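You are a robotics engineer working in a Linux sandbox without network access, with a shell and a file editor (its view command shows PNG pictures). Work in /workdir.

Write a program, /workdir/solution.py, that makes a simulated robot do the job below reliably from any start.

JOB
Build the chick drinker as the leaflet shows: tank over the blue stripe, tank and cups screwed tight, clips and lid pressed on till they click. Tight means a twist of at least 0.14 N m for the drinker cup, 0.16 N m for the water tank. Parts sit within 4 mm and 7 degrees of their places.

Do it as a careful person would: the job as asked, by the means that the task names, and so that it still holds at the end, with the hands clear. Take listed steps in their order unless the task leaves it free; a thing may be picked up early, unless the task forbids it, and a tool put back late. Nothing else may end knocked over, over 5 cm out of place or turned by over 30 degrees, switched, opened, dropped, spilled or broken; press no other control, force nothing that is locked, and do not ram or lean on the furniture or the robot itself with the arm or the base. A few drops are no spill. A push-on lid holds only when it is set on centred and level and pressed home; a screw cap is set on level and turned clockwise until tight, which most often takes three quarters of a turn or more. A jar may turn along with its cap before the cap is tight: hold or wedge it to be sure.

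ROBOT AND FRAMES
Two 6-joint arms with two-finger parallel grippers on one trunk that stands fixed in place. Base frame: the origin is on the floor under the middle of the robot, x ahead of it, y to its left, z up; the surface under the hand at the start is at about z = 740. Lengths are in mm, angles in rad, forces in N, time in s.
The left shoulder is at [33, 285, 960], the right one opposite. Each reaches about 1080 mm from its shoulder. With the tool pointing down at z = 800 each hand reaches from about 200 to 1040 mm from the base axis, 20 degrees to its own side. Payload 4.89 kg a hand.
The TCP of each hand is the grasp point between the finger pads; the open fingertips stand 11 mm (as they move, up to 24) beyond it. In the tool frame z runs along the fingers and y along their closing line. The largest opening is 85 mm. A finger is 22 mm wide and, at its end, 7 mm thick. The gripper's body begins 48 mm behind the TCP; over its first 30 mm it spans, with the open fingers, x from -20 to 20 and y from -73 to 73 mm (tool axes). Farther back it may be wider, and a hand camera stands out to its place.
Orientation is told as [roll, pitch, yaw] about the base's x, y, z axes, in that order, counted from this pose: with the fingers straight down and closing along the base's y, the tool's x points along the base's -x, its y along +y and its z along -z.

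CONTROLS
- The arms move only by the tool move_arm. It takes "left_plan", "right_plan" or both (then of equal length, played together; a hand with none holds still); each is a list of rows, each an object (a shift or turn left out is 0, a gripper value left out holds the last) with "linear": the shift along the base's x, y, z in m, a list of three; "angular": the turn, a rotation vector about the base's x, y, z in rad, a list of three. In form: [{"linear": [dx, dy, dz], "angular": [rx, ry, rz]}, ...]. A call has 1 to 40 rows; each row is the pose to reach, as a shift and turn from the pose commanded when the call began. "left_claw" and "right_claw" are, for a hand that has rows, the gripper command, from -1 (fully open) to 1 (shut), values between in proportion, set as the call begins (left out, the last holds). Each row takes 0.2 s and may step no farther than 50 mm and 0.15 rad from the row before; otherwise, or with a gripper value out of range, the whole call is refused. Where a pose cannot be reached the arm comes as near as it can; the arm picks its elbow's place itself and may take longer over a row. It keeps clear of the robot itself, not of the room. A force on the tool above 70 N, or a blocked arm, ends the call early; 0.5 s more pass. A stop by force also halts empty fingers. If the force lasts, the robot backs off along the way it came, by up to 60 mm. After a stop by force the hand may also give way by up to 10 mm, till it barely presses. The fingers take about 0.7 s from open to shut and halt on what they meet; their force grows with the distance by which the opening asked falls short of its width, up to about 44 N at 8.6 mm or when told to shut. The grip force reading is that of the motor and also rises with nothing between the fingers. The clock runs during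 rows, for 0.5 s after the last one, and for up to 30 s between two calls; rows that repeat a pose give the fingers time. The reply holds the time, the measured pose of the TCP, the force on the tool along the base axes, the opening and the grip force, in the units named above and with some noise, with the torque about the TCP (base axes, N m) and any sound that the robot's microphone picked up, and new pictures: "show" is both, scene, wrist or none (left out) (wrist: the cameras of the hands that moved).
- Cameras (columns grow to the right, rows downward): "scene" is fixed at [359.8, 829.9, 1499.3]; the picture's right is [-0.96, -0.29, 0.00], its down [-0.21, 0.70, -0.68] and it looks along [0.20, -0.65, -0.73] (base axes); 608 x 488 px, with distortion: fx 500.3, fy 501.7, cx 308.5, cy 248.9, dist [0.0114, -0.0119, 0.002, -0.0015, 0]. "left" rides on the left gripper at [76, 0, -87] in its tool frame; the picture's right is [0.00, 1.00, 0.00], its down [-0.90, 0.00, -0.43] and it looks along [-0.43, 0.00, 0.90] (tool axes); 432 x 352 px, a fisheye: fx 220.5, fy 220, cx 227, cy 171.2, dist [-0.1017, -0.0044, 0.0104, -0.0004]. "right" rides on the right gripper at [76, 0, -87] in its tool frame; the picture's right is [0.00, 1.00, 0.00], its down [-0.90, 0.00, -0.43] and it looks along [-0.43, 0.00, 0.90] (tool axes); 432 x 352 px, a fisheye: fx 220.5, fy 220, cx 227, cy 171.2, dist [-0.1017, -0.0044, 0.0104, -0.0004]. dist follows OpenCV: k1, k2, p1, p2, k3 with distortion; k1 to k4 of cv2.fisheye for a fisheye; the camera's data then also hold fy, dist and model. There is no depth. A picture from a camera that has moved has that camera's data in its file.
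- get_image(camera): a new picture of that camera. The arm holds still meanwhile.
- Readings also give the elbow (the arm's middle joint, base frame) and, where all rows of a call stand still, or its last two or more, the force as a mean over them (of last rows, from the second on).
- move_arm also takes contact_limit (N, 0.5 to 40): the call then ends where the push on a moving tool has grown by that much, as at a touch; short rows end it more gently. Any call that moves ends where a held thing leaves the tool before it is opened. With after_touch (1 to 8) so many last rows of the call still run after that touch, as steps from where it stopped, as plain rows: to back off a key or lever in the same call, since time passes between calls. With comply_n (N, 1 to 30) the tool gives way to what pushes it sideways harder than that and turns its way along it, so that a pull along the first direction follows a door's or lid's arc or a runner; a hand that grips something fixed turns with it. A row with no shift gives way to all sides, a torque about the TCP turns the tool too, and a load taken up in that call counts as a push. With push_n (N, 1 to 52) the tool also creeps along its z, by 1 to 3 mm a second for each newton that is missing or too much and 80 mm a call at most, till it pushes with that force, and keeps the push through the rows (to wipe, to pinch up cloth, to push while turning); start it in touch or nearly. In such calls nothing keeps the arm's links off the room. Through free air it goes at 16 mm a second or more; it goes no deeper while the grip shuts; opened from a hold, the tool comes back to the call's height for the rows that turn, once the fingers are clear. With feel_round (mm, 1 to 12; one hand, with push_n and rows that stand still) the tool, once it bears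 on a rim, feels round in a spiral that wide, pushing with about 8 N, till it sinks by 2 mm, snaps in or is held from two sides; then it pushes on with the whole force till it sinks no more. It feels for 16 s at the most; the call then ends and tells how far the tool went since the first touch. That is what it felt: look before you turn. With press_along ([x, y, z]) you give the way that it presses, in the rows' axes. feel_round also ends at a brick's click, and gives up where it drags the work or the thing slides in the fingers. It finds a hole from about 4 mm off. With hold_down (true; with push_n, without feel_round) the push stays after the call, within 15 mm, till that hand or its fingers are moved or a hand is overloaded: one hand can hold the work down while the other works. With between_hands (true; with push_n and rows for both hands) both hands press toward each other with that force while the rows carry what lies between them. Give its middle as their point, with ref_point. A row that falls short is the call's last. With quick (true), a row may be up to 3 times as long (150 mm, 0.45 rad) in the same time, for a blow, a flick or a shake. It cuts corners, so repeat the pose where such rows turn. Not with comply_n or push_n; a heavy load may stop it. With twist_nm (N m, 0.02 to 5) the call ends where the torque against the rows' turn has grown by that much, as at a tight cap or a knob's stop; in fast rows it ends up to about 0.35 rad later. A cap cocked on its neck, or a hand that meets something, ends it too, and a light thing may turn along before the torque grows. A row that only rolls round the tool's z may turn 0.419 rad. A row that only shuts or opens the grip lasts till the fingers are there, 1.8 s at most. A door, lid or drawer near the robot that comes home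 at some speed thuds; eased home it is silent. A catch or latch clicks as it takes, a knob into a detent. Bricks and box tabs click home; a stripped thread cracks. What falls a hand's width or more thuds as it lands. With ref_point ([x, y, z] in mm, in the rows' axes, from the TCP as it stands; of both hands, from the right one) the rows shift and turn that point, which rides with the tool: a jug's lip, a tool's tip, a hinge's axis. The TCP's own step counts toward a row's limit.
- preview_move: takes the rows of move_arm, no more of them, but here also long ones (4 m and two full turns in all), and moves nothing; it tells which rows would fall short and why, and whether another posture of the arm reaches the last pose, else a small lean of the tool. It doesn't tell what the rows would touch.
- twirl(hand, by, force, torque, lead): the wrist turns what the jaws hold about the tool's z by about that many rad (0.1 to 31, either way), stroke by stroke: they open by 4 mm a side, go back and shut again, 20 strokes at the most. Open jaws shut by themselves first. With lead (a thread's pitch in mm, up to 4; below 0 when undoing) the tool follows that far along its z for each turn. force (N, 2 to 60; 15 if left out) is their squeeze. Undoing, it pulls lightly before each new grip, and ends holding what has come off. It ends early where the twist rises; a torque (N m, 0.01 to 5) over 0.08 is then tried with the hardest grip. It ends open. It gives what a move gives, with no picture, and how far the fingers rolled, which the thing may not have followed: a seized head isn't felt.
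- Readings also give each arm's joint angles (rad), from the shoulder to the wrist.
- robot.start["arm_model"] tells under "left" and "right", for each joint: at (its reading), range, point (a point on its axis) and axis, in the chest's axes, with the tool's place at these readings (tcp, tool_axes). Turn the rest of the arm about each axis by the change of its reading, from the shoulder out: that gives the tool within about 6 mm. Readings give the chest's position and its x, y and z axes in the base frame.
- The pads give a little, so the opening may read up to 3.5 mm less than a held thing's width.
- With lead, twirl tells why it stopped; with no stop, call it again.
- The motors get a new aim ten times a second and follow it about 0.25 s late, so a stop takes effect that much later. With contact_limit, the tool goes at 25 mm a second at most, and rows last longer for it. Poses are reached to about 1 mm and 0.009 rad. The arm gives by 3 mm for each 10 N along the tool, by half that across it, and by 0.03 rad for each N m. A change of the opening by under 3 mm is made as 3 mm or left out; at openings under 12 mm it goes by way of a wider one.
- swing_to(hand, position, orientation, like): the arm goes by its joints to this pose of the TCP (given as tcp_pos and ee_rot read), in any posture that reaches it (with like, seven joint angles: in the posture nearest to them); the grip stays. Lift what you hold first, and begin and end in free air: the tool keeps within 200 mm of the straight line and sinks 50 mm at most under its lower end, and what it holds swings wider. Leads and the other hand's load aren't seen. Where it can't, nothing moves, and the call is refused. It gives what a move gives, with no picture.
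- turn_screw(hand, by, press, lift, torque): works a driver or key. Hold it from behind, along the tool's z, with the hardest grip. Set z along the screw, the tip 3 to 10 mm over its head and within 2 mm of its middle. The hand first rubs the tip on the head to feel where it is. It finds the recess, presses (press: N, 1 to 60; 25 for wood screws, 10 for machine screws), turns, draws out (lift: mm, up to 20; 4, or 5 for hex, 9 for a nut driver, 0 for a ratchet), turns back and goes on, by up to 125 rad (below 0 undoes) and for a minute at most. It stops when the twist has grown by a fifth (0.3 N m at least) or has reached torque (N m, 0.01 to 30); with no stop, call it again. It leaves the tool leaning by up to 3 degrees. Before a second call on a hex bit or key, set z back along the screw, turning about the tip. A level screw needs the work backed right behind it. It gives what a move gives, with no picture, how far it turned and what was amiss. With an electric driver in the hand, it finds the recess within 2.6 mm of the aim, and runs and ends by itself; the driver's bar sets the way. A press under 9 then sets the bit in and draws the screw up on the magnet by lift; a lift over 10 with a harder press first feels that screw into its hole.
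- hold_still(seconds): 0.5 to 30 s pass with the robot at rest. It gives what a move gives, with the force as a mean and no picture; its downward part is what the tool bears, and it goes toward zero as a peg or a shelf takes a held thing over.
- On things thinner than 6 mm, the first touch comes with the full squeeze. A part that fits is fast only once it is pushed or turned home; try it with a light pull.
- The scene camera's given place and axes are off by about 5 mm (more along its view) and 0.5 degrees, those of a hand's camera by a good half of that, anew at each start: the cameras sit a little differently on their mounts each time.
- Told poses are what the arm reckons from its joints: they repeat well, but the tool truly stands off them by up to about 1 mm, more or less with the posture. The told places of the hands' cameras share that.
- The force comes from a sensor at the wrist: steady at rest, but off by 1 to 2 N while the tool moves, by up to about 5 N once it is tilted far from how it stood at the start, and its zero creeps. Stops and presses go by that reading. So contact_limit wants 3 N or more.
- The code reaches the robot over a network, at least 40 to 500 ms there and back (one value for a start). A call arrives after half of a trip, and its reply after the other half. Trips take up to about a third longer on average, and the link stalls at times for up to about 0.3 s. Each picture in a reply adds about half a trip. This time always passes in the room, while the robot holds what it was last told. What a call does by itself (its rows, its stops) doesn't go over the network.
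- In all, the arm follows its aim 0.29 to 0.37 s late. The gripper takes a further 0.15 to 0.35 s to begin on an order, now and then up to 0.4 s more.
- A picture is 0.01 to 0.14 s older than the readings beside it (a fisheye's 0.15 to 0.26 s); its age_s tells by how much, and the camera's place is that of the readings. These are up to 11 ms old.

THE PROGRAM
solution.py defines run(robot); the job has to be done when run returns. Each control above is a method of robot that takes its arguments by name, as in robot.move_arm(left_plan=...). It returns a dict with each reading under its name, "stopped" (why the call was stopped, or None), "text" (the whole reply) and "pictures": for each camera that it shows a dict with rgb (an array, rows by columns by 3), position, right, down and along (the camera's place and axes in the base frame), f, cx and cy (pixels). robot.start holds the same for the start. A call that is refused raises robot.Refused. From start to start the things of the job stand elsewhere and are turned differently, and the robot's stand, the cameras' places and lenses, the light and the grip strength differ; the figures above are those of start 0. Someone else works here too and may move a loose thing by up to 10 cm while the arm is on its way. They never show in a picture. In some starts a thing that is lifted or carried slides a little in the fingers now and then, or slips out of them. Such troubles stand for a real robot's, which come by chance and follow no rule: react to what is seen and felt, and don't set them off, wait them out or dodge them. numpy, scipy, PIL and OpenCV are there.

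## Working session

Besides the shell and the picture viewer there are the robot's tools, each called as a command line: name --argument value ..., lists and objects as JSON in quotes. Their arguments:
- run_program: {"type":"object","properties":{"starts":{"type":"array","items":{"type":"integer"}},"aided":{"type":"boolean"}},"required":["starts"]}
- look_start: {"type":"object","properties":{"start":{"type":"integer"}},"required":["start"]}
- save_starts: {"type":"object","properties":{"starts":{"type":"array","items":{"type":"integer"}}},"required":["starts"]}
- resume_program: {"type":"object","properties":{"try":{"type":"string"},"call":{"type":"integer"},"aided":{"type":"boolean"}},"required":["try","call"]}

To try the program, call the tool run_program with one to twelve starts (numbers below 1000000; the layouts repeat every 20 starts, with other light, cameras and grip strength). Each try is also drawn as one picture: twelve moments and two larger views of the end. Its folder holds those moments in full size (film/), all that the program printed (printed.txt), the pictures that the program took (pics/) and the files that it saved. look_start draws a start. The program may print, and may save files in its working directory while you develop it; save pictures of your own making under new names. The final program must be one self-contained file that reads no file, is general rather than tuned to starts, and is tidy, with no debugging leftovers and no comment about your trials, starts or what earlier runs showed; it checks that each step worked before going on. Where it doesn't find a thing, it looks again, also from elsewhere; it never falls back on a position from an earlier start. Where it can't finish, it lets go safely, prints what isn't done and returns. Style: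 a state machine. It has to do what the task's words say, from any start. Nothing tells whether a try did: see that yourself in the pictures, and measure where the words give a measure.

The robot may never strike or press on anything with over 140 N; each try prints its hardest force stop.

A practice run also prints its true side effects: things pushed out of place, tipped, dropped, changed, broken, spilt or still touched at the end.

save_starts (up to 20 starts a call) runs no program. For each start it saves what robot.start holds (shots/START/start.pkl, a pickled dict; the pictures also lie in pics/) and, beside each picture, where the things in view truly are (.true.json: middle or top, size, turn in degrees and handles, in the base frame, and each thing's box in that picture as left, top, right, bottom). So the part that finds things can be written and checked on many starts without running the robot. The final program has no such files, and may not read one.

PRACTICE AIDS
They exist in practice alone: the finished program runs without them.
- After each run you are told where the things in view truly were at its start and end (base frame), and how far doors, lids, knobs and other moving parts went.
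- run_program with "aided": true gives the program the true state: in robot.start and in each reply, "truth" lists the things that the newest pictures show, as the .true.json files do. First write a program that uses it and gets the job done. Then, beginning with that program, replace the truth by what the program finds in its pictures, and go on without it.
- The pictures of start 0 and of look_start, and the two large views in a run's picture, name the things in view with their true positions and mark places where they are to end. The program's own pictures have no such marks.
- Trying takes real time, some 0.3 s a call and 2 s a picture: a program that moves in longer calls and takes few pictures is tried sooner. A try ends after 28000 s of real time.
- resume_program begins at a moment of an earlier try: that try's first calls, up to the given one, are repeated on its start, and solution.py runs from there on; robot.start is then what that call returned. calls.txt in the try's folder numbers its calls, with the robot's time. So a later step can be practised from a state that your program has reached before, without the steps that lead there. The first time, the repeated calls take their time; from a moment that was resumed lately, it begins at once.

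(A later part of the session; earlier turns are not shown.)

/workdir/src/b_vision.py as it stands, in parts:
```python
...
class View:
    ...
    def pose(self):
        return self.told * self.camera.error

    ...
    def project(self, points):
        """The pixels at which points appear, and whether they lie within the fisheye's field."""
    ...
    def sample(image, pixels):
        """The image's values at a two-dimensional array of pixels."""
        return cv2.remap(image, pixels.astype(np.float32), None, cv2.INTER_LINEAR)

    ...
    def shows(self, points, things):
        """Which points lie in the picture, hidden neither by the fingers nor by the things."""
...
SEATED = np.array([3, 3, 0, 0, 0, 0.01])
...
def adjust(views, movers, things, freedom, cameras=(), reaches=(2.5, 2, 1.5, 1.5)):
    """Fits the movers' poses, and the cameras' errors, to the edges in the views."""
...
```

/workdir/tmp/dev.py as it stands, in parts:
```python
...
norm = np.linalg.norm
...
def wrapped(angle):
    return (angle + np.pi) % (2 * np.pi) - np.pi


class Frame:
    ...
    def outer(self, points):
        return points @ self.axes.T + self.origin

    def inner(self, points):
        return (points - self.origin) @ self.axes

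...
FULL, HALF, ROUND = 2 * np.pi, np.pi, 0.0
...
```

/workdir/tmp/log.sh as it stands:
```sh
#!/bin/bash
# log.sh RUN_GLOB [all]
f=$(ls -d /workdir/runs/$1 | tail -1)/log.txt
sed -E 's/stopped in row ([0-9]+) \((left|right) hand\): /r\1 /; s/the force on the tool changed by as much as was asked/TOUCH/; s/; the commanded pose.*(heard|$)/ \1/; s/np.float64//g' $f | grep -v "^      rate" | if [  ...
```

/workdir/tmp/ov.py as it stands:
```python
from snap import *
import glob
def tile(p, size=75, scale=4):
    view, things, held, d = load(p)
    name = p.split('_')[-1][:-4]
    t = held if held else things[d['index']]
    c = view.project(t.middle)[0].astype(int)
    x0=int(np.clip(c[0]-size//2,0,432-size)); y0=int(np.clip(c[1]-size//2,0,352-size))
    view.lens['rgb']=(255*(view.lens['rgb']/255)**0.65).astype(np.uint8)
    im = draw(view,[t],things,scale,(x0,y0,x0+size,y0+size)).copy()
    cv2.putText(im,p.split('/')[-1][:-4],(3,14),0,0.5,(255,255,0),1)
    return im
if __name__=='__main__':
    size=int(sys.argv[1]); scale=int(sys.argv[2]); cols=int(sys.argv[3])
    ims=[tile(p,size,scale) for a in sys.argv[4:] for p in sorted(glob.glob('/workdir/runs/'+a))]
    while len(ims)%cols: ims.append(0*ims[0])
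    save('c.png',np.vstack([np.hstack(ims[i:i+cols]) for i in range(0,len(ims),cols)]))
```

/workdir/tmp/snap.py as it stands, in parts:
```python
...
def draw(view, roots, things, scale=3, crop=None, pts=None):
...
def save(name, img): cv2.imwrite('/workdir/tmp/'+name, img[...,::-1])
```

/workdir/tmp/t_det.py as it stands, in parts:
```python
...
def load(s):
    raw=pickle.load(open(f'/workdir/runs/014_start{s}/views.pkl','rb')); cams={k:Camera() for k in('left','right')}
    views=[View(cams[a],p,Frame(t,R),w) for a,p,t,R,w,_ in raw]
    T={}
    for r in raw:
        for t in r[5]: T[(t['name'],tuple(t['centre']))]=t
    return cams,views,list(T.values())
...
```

```bash
cd /workdir && cat > tmp/t5.py <<'EOF'
import pickle,glob,sys
for p in sorted(glob.glob(f'/workdir/runs/{sys.argv[1]}/s*.pkl')):
    d=pickle.load(open(p,'rb'))
    if isinstance(d,dict): print(p.split('/')[-1][:-4],[(g['name'].split()[-1],g['centre'],g['yaw'],g['tilt']) for g in d['truth'] if g['name'].split()[-1] in sys.argv[2:]])
EOF
python tmp/t5.py 017_start0 plug pipe | cut -c1-200 | sed -n '10,60p' | grep -v "\[\]"; python - <<'EOF'
import pickle,glob
d=pickle.load(open(sorted(glob.glob('/workdir/runs/017_start0/s*done_plug.pkl'))[-1],'rb'))
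for g in d['truth']: print(g)
EOF
tmp/log.sh 017_start0 | grep -A6 dropped | cut -c1-150; grep -n "thud" runs/017*/log.txt | cut -c1-80; grep -l -i "plug" runs/0{05,06,07,08,09,10,11}*/solution.py
```

```text
s121_pick_plug [('pipe', [735.0, 180.0, 811.0], -90.0, 0), ('plug', [493.0, 536.0, 752.0], -156.0, 0), ('plug', [850.0, 400.0, 752.0], -40.0, 0)]
s129_seat_plug [('pipe', [735.0, 180.0, 811.0], -90.0, 0), ('plug', [493.0, 536.0, 752.0], -156.0, 0), ('plug', [734.0, -44.0, 870.0], -89.0, 0)]
s136_done_plug [('pipe', [735.0, 181.0, 811.0], -90.0, 0), ('plug', [493.0, 536.0, 752.0], -156.0, 0), ('plug', [735.0, 18.0, 807.0], -90.0, 3)]
s139_pick_plug [('pipe', [735.0, 181.0, 811.0], -90.0, 0), ('plug', [493.0, 536.0, 752.0], -156.0, 0), ('plug', [735.0, 18.0, 807.0], -90.0, 3)]
s147_seat_plug [('pipe', [735.0, 181.0, 811.0], -90.0, 0), ('plug', [735.0, 323.0, 869.0], 90.0, 1), ('plug', [735.0, 18.0, 807.0], -90.0, 3)]
s153_done_plug [('pipe', [735.0, 179.0, 811.0], -90.0, 0), ('plug', [735.0, 342.0, 807.0], 90.0, 3), ('plug', [735.0, 17.0, 807.0], -90.0, 3)]
s158_pick_cup [('pipe', [735.0, 179.0, 811.0], -90.0, 0), ('plug', [735.0, 342.0, 807.0], 90.0, 3), ('plug', [735.0, 17.0, 807.0], -90.0, 3)]
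s167_seat_cup [('pipe', [735.0, 179.0, 811.0], -90.0, 0), ('plug', [735.0, 342.0, 807.0], 90.0, 3), ('plug', [735.0, 17.0, 807.0], -90.0, 3)]
s173_done_cup [('pipe', [735.0, 180.0, 811.0], -90.0, 0), ('plug', [734.0, 343.0, 807.0], 91.0, 3), ('plug', [735.0, 17.0, 807.0], -90.0, 3)]
s176_pick_cup [('pipe', [735.0, 180.0, 811.0], -90.0, 0), ('plug', [734.0, 343.0, 807.0], 91.0, 3), ('plug', [735.0, 17.0, 807.0], -90.0, 3)]
s184_seat_cup [('pipe', [735.0, 180.0, 811.0], -90.0, 0), ('plug', [734.0, 343.0, 807.0], 91.0, 3), ('plug', [735.0, 17.0, 807.0], -90.0, 3)]
s192_done_cup [('pipe', [735.0, 180.0, 811.0], -91.0, 0), ('plug', [737.0, 345.0, 806.0], 89.0, 3), ('plug', [733.0, 16.0, 806.0], -90.0, 3)]
s197_pick_cup [('pipe', [735.0, 180.0, 811.0], -91.0, 0), ('plug', [737.0, 345.0, 806.0], 89.0, 3), ('plug', [733.0, 16.0, 806.0], -90.0, 3)]
s217_pick_cup [('pipe', [735.0, 180.0, 811.0], -91.0, 0), ('plug', [737.0, 345.0, 806.0], 89.0, 3), ('plug', [733.0, 16.0, 806.0], -90.0, 3)]
s225_seat_cup [('pipe', [735.0, 180.0, 811.0], -91.0, 0), ('plug', [737.0, 345.0, 806.0], 89.0, 3), ('plug', [733.0, 16.0, 806.0], -90.0, 3)]
s233_done_cup [('pipe', [735.0, 179.0, 811.0], -91.0, 0), ('plug', [737.0, 345.0, 806.0], 91.0, 3), ('plug', [733.0, 14.0, 806.0], -89.0, 3)]
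s238_pick_float [('pipe', [735.0, 179.0, 811.0], -91.0, 0), ('plug', [737.0, 345.0, 806.0], 91.0, 3), ('plug', [733.0, 14.0, 806.0], -89.0, 3)]
s243_pick_float [('pipe', [735.0, 179.0, 811.0], -91.0, 0), ('plug', [737.0, 345.0, 806.0], 91.0, 3), ('plug', [733.0, 14.0, 806.0], -89.0, 3)]
s251_seat_float [('pipe', [735.0, 179.0, 811.0], -91.0, 0), ('plug', [737.0, 345.0, 806.0], 91.0, 3), ('plug', [733.0, 14.0, 806.0], -89.0, 3)]
s257_done_float [('pipe', [735.0, 179.0, 811.0], -91.0, 0), ('plug', [736.0, 345.0, 806.0], 91.0, 3), ('plug', [734.0, 14.0, 806.0], -89.0, 3)]
s260_pick_float [('pipe', [735.0, 179.0, 811.0], -91.0, 0), ('plug', [736.0, 345.0, 806.0], 91.0, 3), ('plug', [734.0, 14.0, 806.0], -89.0, 3)]
s269_seat_float [('pipe', [735.0, 179.0, 811.0], -91.0, 0), ('plug', [736.0, 345.0, 806.0], 91.0, 3), ('plug', [734.0, 14.0, 806.0], -89.0, 3)]
s276_done_float [('pipe', [735.0, 179.0, 811.0], -91.0, 0), ('plug', [736.0, 345.0, 806.0], 91.0, 3), ('plug', [734.0, 14.0, 806.0], -89.0, 3)]
s279_pick_float [('pipe', [735.0, 179.0, 811.0], -91.0, 0), ('plug', [736.0, 345.0, 806.0], 91.0, 3), ('plug', [734.0, 14.0, 806.0], -89.0, 3)]
s288_seat_float [('pipe', [735.0, 179.0, 811.0], -91.0, 0), ('plug', [736.0, 345.0, 806.0], 91.0, 3), ('plug', [734.0, 14.0, 806.0], -89.0, 3)]
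s295_done_float [('pipe', [735.0, 179.0, 811.0], -91.0, 0), ('plug', [736.0, 345.0, 806.0], 91.0, 3), ('plug', [734.0, 14.0, 806.0], -89.0, 3)]
s300_pick_tank [('pipe', [735.0, 179.0, 811.0], -91.0, 0), ('plug', [736.0, 345.0, 806.0], 91.0, 3), ('plug', [734.0, 14.0, 806.0], -89.0, 3)]
s316_pick_tank [('pipe', [735.0, 179.0, 811.0], -91.0, 0), ('plug', [736.0, 345.0, 806.0], 91.0, 3), ('plug', [734.0, 14.0, 806.0], -89.0, 3)]
s325_seat_tank [('pipe', [735.0, 179.0, 811.0], -91.0, 0), ('plug', [736.0, 345.0, 806.0], 91.0, 3), ('plug', [734.0, 14.0, 806.0], -89.0, 3)]
s334_done_tank [('pipe', [735.0, 179.0, 811.0], -91.0, 0), ('plug', [737.0, 345.0, 806.0], 91.0, 4), ('plug', [734.0, 13.0, 806.0], -87.0, 4)]
s337_pick_strainer [('pipe', [735.0, 179.0, 811.0], -91.0, 0), ('plug', [737.0, 345.0, 806.0], 91.0, 4), ('plug', [734.0, 13.0, 806.0], -87.0, 4)]
s345_seat_strainer [('pipe', [735.0, 179.0, 811.0], -91.0, 0), ('plug', [737.0, 345.0, 806.0], 91.0, 4), ('plug', [734.0, 13.0, 806.0], -87.0, 4)]
s352_done_strainer [('pipe', [735.0, 179.0, 811.0], -91.0, 0), ('plug', [737.0, 345.0, 806.0], 91.0, 4), ('plug', [734.0, 13.0, 806.0], -87.0, 4)]
s355_pick_lid [('pipe', [735.0, 179.0, 811.0], -91.0, 0), ('plug', [737.0, 345.0, 806.0], 91.0, 4), ('plug', [734.0, 13.0, 806.0], -87.0, 4)]
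s363_seat_lid [('pipe', [735.0, 179.0, 811.0], -91.0, 0), ('plug', [737.0, 345.0, 806.0], 91.0, 4), ('plug', [734.0, 13.0, 806.0], -87.0, 4)]
s375_done_lid [('pipe', [735.0, 179.0, 811.0], -91.0, 0), ('plug', [737.0, 345.0, 806.0], 91.0, 4), ('plug', [733.0, 13.0, 806.0], -87.0, 4)]
{'name': 'square pipe', 'centre': [735.0, 179.0, 811.0], 'size': [320.0, 28.0, 30.0], 'yaw': -90.0, 'tilt': 0, 'foot_top_z': [796.0, 826.0]}
{'name': 'end plug', 'centre': [735.0, 342.0, 807.0], 'size': [36.0, 24.0, 24.0], 'yaw': 90.0, 'tilt': 3, 'foot_top_z': [794.0, 819.0]}
{'name': 'end plug', 'centre': [735.0, 17.0, 807.0], 'size': [36.0, 24.0, 24.0], 'yaw': -90.0, 'tilt': 3, 'foot_top_z': [794.0, 819.0]}
{'name': 'cup float', 'centre': [489.0, -236.0, 761.0], 'size': [30.0, 30.0, 42.0], 'yaw': -19.0, 'tilt': 0, 'foot_top_z': [740.0, 782.0]}
{'name': 'cup float', 'centre': [456.0, -177.0, 761.0], 'size': [30.0, 30.0, 42.0], 'yaw': 147.0, 'tilt': 0, 'foot_top_z': [740.0, 782.0]}
{'name': 'cup float', 'centre': [512.0, 47.0, 761.0], 'size': [30.0, 30.0, 42.0], 'yaw': 167.0, 'tilt': 0, 'foot_top_z': [740.0, 782.0]}
{'name': 'tank strainer', 'centre': [774.0, -37.0, 760.0], 'size': [54.0, 54.0, 40.0], 'yaw': -86.0, 'tilt': 0, 'foot_top_z': [740.0, 780.0]}
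{'name': 'saddle clip', 'centre': [735.0, 100.0, 814.0], 'size': [14.0, 45.0, 19.0], 'yaw': -90.0, 'tilt': 0, 'foot_top_z': [804.0, 823.0]}
{'name': 'saddle clip', 'centre': [735.0, 260.0, 814.0], 'size': [14.0, 45.0, 19.0], 'yaw': 90.0, 'tilt': 0, 'foot_top_z': [804.0, 823.0]}
{'name': 'drinker cup', 'centre': [895.0, 20.0, 759.0], 'size': [50.0, 50.0, 38.0], 'yaw': -5.0, 'tilt': 0, 'foot_top_z': [740.0, 778.0]}
{'name': 'drinker cup', 'centre': [896.0, -166.0, 759.0], 'size': [50.0, 50.0, 38.0], 'yaw': 116.0, 'tilt': 0, 'foot_top_z': [740.0, 778.0]}
{'name': 'drinker cup', 'centre': [710.0, -173.0, 759.0], 'size': [50.0, 50.0, 38.0], 'yaw': 72.0, 'tilt': 0, 'foot_top_z': [740.0, 778.0]}
{'name': 'water tank', 'centre': [773.0, -310.0, 810.0], 'size': [54.0, 54.0, 140.0], 'yaw': 59.0, 'tilt': 0, 'foot_top_z': [740.0, 880.0]}
{'name': 'tank lid', 'centre': [741.0, 440.0, 754.0], 'size': [54.0, 54.0, 28.0], 'yaw': 132.0, 'tilt': 0, 'foot_top_z': [740.0, 768.0]}
{'name': 'drinker stand', 'centre': [735.0, 180.0, 779.0], 'size': [300.0, 100.0, 78.0], 'yaw': -90.0, 'tilt': 0, 'foot_top_z': [740.0, 818.0]}
{'name': 'leaflet', 'centre': [1042.0, 53.0, 873.0], 'size': [420.0, 193.0, 265.0], 'yaw': -90.0, 'tilt': 0, 'foot_top_z': [740.0, 1005.0]}
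  dropped cup<650.3 -60.2 896.9 y-0.529 t0.004>
PLAN cup
SEARCH cup
  truths []
  missing []
PLAN cup
  pick left cup<640.8 -62.0 740.0 y-0.000 t0.000> Grip(width=50, tips=20, along=0.0, turn=0.0) <640.8 -62.0 780.1 y-1.309 t0.000> score 43.1 spot None
--
  dropped tank<589.7 -149.8 807.8 y1.049 t0.002>
PLAN tank
SEARCH tank
  truths []
  missing []
PLAN tank
  pick left tank<601.1 -160.4 740.0 y-0.000 t0.000> Grip(width=54, tips=112, along=0.0, turn=0.0) <601.1 -160.4 871.4 y-1.309 t0.000> score 45.3 spot 
runs/017_start0/log.txt:411:    #204 544s l <649.6 -59.6 938.1 y-0.529 t0.122> w
runs/017_start3/log.txt:211:    #106 206s l <722.1 295.2 892.1 y-1.084 t0.000> w
runs/005_start0/solution.py
runs/007_start0/solution.py
runs/008_start0/solution.py
```

```bash
cd /workdir/tmp && python ov.py 110 3 4 '017_start1/s1[789]*_cup.pkl' '017_start1/s20*_cup.pkl' '017_start2/s*_tank.pkl' '017_start2/s*_strainer.pkl' '017_start2/s*_lid.pkl'
```

```text
(no output)
```

View /workdir/tmp/c.png

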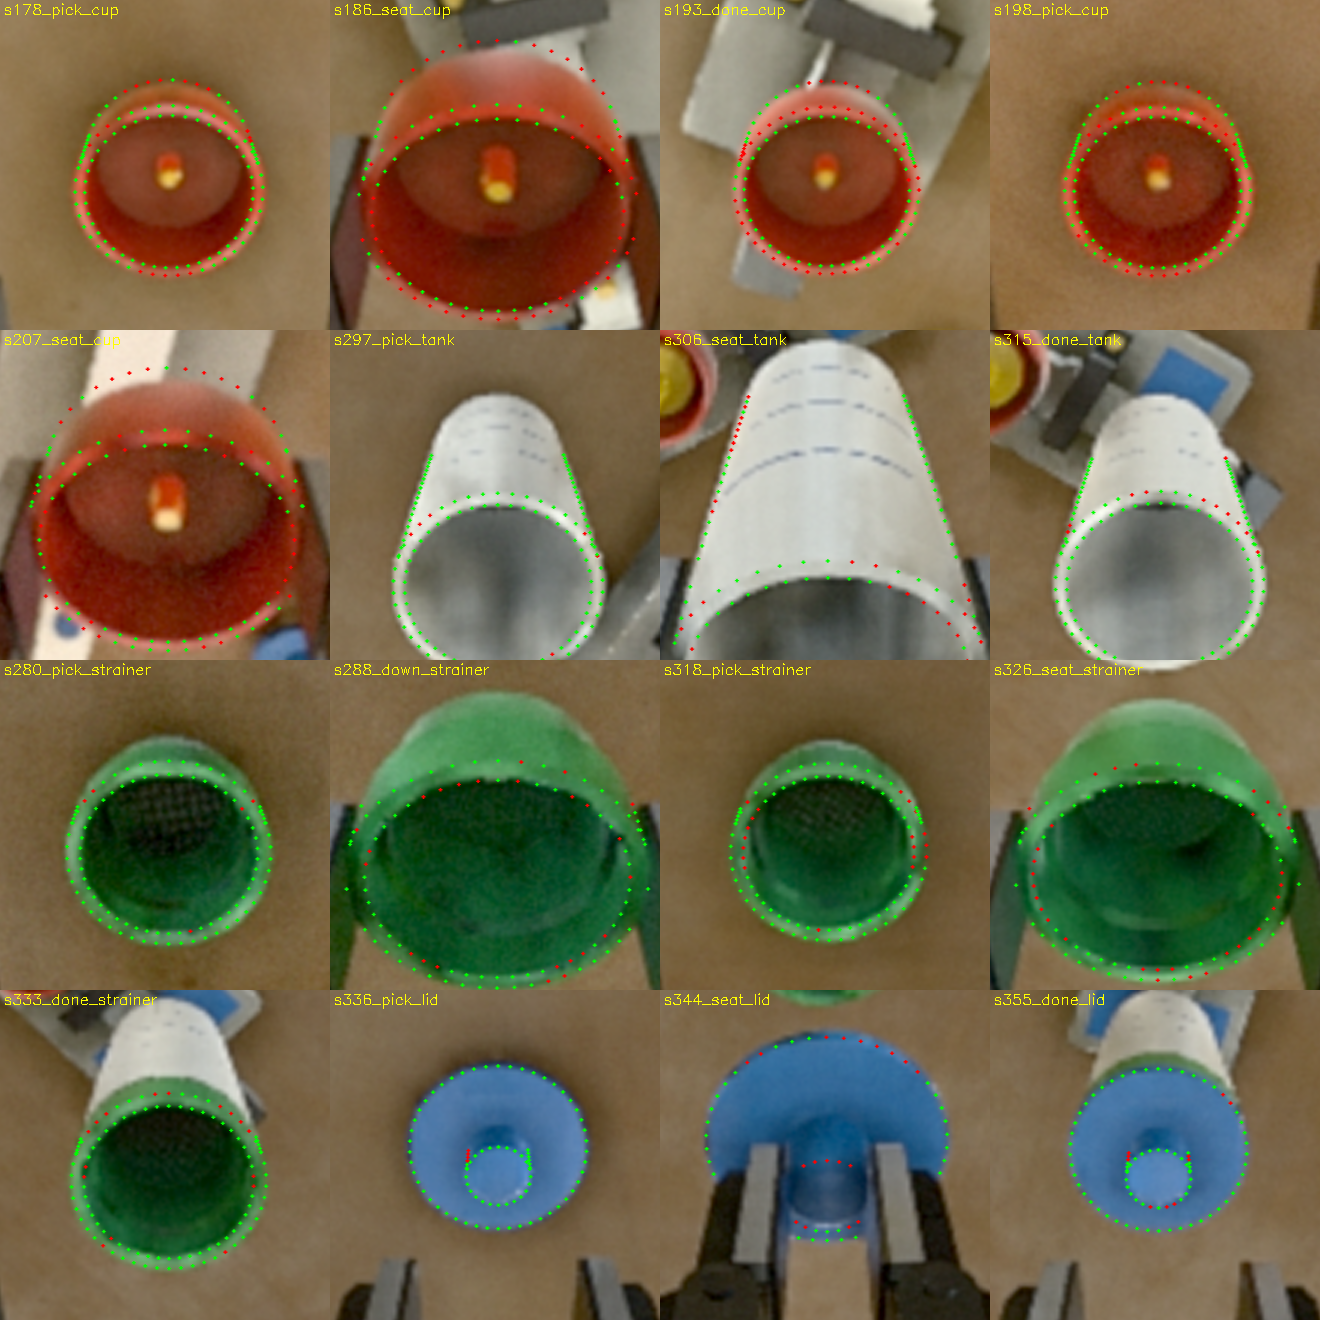

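```bash
cd /workdir && grep -n -i -B1 -A8 "plug" runs/008_start0/solution.py | tail -50; tmp/log.sh 017_start0 all | sed -n '/#129 /,/#136 /p' | cut -c1-180; sed -n '130,137p' runs/017_start0/calls.txt | cut -c1-200; tmp/log.sh 017_start0 all | sed -n '/#147 /,/#153 /p' | cut -c1-180
```

```text
57-        c=np.array([x,y,766])+u*10
58:        L.fly(c,rad(a+180),w=45); L.go(w=0,hold=4,tag='grip plug'); L.up(880,tag='lift')
59-        L.fly([734.3,180+sg*(160+28+8),807+14],rad(-90*sg),z=880)
60-        Rr.fly([702,55,815],rad(90),w=0); Rr.up(790,step=3,contact_limit=4,tag='R touch')
61-        Rr.go(hold=5,push_n=40,hold_down=True,tag='R hold')
62-        for y in (360,356,354,353,352,351.5): L.go([734.3,y,821],step=3,hold=1,tag='in')
63-        for f in (8,16,22,26,30): L.go(hold=4,push_n=f,press_along=[0,-sg,0],tag='push%d'%f)
64-        p=L.p
65-        for d in (1,2,3,4,6): L.go(p+[0,d,0],hold=2,tag='pull')
66-        L.go(hold=6,push_n=10,press_along=[0,-sg,0],tag='push')
67:        L.go(w=45,hold=3,tag='open'); L.up(900); L.tell('plug'); L.tell('stand');L.tell('pipe')
68-    Rr.up(900); Rr.go([500,-450,1050])
69-    L.fly([734.5,260,829.7],rad(-90),w=65); L.go(w=0,hold=4,tag='grip clip')
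70-    for z in (830.5,831,831.5,832,833,834,835,836,838,840): L.up(z,hold=2,tag='pull clip')
71-    L.tell('clip')
    #129 picture [-1.09 -0.59 -0.53]
  held 0.35 [ 0.  -0.   0.2] [ 0. -0. -0.] 74
  stand 0.60 <733.1 179.6 740.0 y-1.571 t0.000> [ 0.11 -0.09  0.  ]
  seat <733.1 17.6 795.0 y-1.571 t0.000> [ 0.1  -0.06  0.  ]
  truth plug<733.1 -43.4 857.7 y-1.578 t0.004> off [-0.96  0.57 -0.32] yaw -89.0 tilt 0
  truth stand<733.1 179.6 740.0 y-1.571 t0.000> off [-1.86 -0.37  0.  ] yaw -90.0 tilt 0
INSERT plug
    #130 248s l <732.6 -13.8 885.8 y-1.571 t0.003> w24.4 F [-0.1  0.1 -0.1] T [ 0.01 -0.02  0.  ]  
    #131 250s l <732.8 -14.8 823.6 y-1.571 t0.005> w24.4 F [-0.6  0.5  0.1] T [-0.07 -0.06  0.02]  
    #132 251s l <733.9 -14.3 823.9 y-1.571 t0.007> w24.4 F [-0.4  0.4  0. ] T [-0.08 -0.05  0.01]  
    #133 254s l <733.7 8.1 823.5 y-1.573 t0.006> w24.1 F [ 0.  -1.4 -0.1] T [-0.07 -0.06 -0.03] {'contact_limit': 4} 
  short -1.4 aside [ 1.38  0.66 -0.15]
RELEASE plug
    #134 256s l <733.7 8.1 823.5 y-1.573 t0.006> w38.9 F [-0.5  0.1 -0.1] T [-0.03 -0.08 -0.01]  
    #135 257s l <733.0 8.1 891.3 y-1.573 t0.006> w38.9 F [ 0.   0.6 -0.1] T [-0.08  0.01 -0.02]  
    #136 picture [-1.09 -0.58 -0.85]
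130 248.3 s move_arm
131 249.9 s move_arm
132 251.1 s move_arm
133 254.2 s move_arm
134 255.6 s move_arm
135 257.3 s move_arm
136 257.4 s get_image
137 261.3 s move_arm
    #147 picture [-0.88 -0.81 -0.77]
  held 0.82 [-0.    0.   -0.93] [-0.  0. -0.] 34
  stand 0.73 <733.4 178.9 740.0 y-1.571 t0.000> [ 0.16 -0.69  0.  ]
  seat <733.4 340.8 795.0 y1.571 t0.000> [ 0.21 -0.88 -0.  ]
  truth stand<733.4 178.9 740.0 y-1.571 t0.000> off [-1.59 -1.06  0.  ] yaw -90.0 tilt 0
  truth plug<733.0 322.5 857.1 y1.568 t0.006> off [-1.9  -0.41  0.08] yaw 90.0 tilt 1
INSERT plug
    #148 278s l <733.2 372.2 885.3 y-1.574 t0.003> w24.1 F [-0.1 -0.1 -0.1] T [ 0.01 -0.01  0.01]  
    #149 279s l <733.4 372.1 823.7 y-1.565 t0.000> w24.1 F [-0.2  0.4  0. ] T [-0.04 -0.02  0.02]  
    #150 283s l <733.6 351.3 823.4 y-1.565 t0.000> w24.1 F [-0.1  1.7 -0.4] T [-0.11  0.05 -0.02] {'contact_limit': 4} r12 TOUCH 
  short 0.1 aside [0.07 0.21 0.06]
RELEASE plug
    #151 284s l <733.6 351.3 823.4 y-1.565 t0.000> w37.7 F [ 0.   0.7 -0.2] T [-0.1   0.04 -0.01]  
    #152 286s l <733.7 351.4 891.6 y-1.565 t0.000> w37.7 F [ 0.   0.  -0.3] T [-0.01  0.01 -0.01]  
    #153 picture [-1.26 -0.65 -0.8 ]
```

```bash
cd /workdir && cat > tmp/fitc.py <<'EOF'
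from snap import *
import glob
def data(pats):
    out=[]
    for pat in pats:
        for p in sorted(glob.glob('/workdir/runs/'+pat)):
            view,things,held,d=load(p)
            if held is None and d['index'] is not None: out.append((view,things[d['index']],things))
    return out
def circle_score(D,r,z,x=0,sel=None):
    a=np.linspace(0,FULL,72,endpoint=False); tot=[]
    for view,t,things in D:
        e=t.pose.inner(view.pose.origin); a0=np.arctan2(e[1],e[0]-x)
        aa=a+a0
        if sel: aa=aa[sel(wrapped(a))]
        P=t.pose.outer(np.c_[x+r*np.cos(aa),r*np.sin(aa),0*aa+z]); Q=t.pose.outer(np.c_[x+r*np.cos(aa+.01),r*np.sin(aa+.01),0*aa+z])
        p,ok=view.project(P); q=view.project(Q)[0]; n=(q-p)[:,::-1]*(-1,1); n/=norm(n,axis=1,keepdims=True)
        ok&=view.shows(P,[])
        c=norm(view.sample(view.image,(p+0.5*n)[None])[0]-view.sample(view.image,(p-0.5*n)[None])[0],axis=-1)
        tot+=list(np.minimum(c[ok],60))
    return np.mean(tot)
def table(D,rs,zs,**k):
    print('      ',*['%5.1f'%r for r in rs])
    for z in zs: print('z%5.1f'%z,*['%5.1f'%circle_score(D,r,z,**k) for r in rs])
if __name__=='__main__':
    D=data(['017*/s*_pick_cup.pkl','016*/s*_pick_cup.pkl'])+data(['017_start[02]/s*_done_cup.pkl']); print(len(D))
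    for v,t,th in D: adjust([v],[t],th,SEATED)
    print('outer far'); table(D,np.arange(23,26.1,.5),(36,37,38,39),sel=lambda a:abs(a)>1.2)
    print('bore'); table(D,np.arange(21,24.1,.5),(36,37,38,39))
    print('low near'); table(D,np.arange(21,26.1,.5),np.arange(10,19,1),sel=lambda a:abs(a)<1.0)
    print('floor'); table(D,np.arange(19,24.1,.5),np.arange(14,22,1),sel=lambda a:abs(a)>1.9)
    print('pin'); table(D,np.arange(1.5,4.1,.5),np.arange(24,36,1))
EOF
cd tmp && python fitc.py
```

```text
17
outer far
        23.0  23.5  24.0  24.5  25.0  25.5  26.0
z 36.0  29.2  29.2  23.7  18.0  17.0  21.4  24.5
z 37.0  31.6  26.7  17.0  14.1  20.8  25.8  25.1
z 38.0  28.9  19.5  12.4  19.0  25.5  26.3  21.9
z 39.0  21.7  14.7  17.2  23.8  26.0  23.0  17.0
bore
        21.0  21.5  22.0  22.5  23.0  23.5  24.0
z 36.0   9.3  14.8  21.6  27.1  28.1  24.5  19.4
z 37.0   9.1  15.5  23.8  30.5  31.2  24.7  15.4
z 38.0  10.7  17.6  25.7  31.2  30.3  22.2  13.7
z 39.0  13.7  19.9  25.6  28.0  25.5  20.6  18.8
low near
        21.0  21.5  22.0  22.5  23.0  23.5  24.0  24.5  25.0  25.5  26.0
z 10.0  10.9  11.3  13.3  18.0  23.3  25.8  24.4  19.2  12.9   8.3   5.9
z 11.0  10.9  10.9  11.7  15.1  20.8  25.3  25.9  22.3  15.8   9.9   6.5
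z 12.0  10.7  10.9  10.9  12.6  17.7  23.7  26.6  24.8  19.0  12.3   7.5
z 13.0  10.5  11.0  10.8  11.2  14.5  21.0  26.1  26.6  22.3  15.3   9.2
z 14.0  10.2  10.8  11.0  10.7  12.1  17.5  24.3  27.4  25.0  18.7  11.7
z 15.0   9.9  10.5  11.0  10.8  10.7  14.1  21.3  26.8  27.0  22.2  14.7
z 16.0   9.7  10.2  10.9  11.1  10.4  11.6  17.6  24.8  27.9  25.2  18.2
z 17.0   9.4   9.9  10.6  11.1  10.7  10.3  13.9  21.7  27.2  27.2  21.7
z 18.0   9.4   9.6  10.3  11.0  11.1  10.2  11.4  17.8  25.2  27.8  24.7
floor
        19.0  19.5  20.0  20.5  21.0  21.5  22.0  22.5  23.0  23.5  24.0
z 14.0   2.1   2.6   3.6   4.9   6.4   7.1   6.7   5.3   3.8   2.8   2.7
z 15.0   2.4   3.4   4.8   6.3   7.1   6.8   5.5   3.8   2.7   2.5   2.8
z 16.0   3.2   4.6   6.2   7.0   6.9   5.6   3.9   2.7   2.4   2.7   3.1
z 17.0   4.5   6.0   7.0   6.9   5.7   4.1   2.8   2.3   2.5   2.9   3.3
z 18.0   5.8   6.8   6.9   5.8   4.2   2.9   2.3   2.4   2.8   3.1   3.5
z 19.0   6.7   6.7   5.8   4.3   3.0   2.4   2.3   2.7   3.0   3.3   3.7
z 20.0   6.6   5.8   4.4   3.1   2.4   2.3   2.5   2.9   3.2   3.6   3.9
z 21.0   5.7   4.4   3.3   2.5   2.3   2.5   2.8   3.1   3.4   3.8   4.2
pin
         1.5   2.0   2.5   3.0   3.5   4.0
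z 24.0  28.6  32.3  33.6  32.7  29.1  24.8
z 25.0  32.7  37.8  39.9  37.4  31.5  23.8
z 26.0  35.5  41.7  43.5  40.6  32.9  22.2
z 27.0  36.7  43.1  44.3  41.1  32.1  20.7
z 28.0  35.8  41.5  42.4  38.0  29.7  19.5
z 29.0  32.8  37.2  36.9  32.6  26.1  18.8
z 30.0  29.4  30.0  29.0  26.2  22.2  17.9
z 31.0  26.0  22.2  20.5  19.7  18.4  16.5
z 32.0  22.0  17.0  13.9  13.7  14.4  14.4
z 33.0  18.5  13.8  10.9   9.5  10.5  11.7
z 34.0  15.6  12.6   9.8   8.2   7.6   8.7
z 35.0  13.2  12.1  10.1   8.1   6.9   6.5
```

```bash
cd /workdir && cat > tmp/fitp.py <<'EOF'
from fitc import *
D=data(['017*/s*_pick_pipe.pkl','016*/s*_pick_pipe.pkl','017*/s*_done_pipe.pkl','016*/s*_done_pipe.pkl']); print(len(D))
for v,t,th in D: adjust([v],[t],th,SEATED)
ims=[]
for v,t,th in D[:3]+D[5:8]:
    for x in (-122,-40,40,120):
        P=t.pose.outer(np.array([x,0,26.])); c,ok=v.project(P); c=c.astype(int)
        if ok: ims.append(cv2.resize(draw(v,[t],th,10,(max(0,c[0]-15),max(0,c[1]-15),c[0]+15,c[1]+15)),(300,300)))
while len(ims)%5: ims.append(0*ims[0])
save('c.png',np.vstack([np.hstack(ims[i:i+5]) for i in range(0,len(ims),5)]))
for x in (-40,40,-122):
    print(x); table(D,np.arange(4,7.1,.5),np.arange(25,33,1),x=x,sel=lambda a:abs(a)>1.3)
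EOF
cd tmp && python fitp.py
```

```text
10
-40
         4.0   4.5   5.0   5.5   6.0   6.5   7.0
z 25.0  30.5  37.8  41.9  37.4  26.8  15.7   8.6
z 26.0  33.0  38.6  40.5  34.4  23.4  13.2   7.3
z 27.0  34.8  38.6  38.3  30.9  20.1  11.1   6.4
z 28.0  35.9  37.6  35.5  27.2  17.2   9.4   5.7
z 29.0  35.9  35.8  32.0  23.6  14.6   8.2   5.3
z 30.0  34.9  33.3  28.3  20.3  12.5   7.2   4.9
z 31.0  33.2  30.3  24.8  17.4  10.9   6.5   4.7
z 32.0  30.8  27.2  21.4  14.9   9.5   6.0   4.5
40
         4.0   4.5   5.0   5.5   6.0   6.5   7.0
z 25.0  21.0  27.0  32.1  34.3  32.7  27.3  22.2
z 26.0  24.5  29.0  33.9  35.5  32.5  25.9  19.5
z 27.0  28.8  31.3  34.4  34.4  29.7  22.1  15.6
z 28.0  32.3  32.6  32.7  30.6  24.6  17.3  11.6
z 29.0  33.2  31.2  28.5  24.7  18.7  12.6   8.1
z 30.0  30.6  27.1  22.8  18.3  13.1   8.5   5.6
z 31.0  25.4  21.2  16.8  12.6   8.6   5.7   4.2
z 32.0  19.1  15.2  11.4   8.1   5.6   4.1   3.7
-122
         4.0   4.5   5.0   5.5   6.0   6.5   7.0
z 25.0   8.0  11.2  14.9  24.3  36.3  42.4  39.2
z 26.0   8.4  12.5  16.9  27.6  41.0  45.0  37.5
z 27.0   9.2  14.1  19.5  32.0  45.4  45.2  34.1
z 28.0  10.3  16.3  23.1  37.0  48.3  43.1  29.4
z 29.0  12.0  19.1  27.6  41.8  48.4  39.2  24.3
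z 30.0  14.4  22.8  32.7  45.3  46.3  34.1  20.0
z 31.0  17.5  27.2  37.4  46.1  42.5  28.5  16.9
z 32.0  21.5  32.0  40.4  44.7  37.2  23.9  15.0
```

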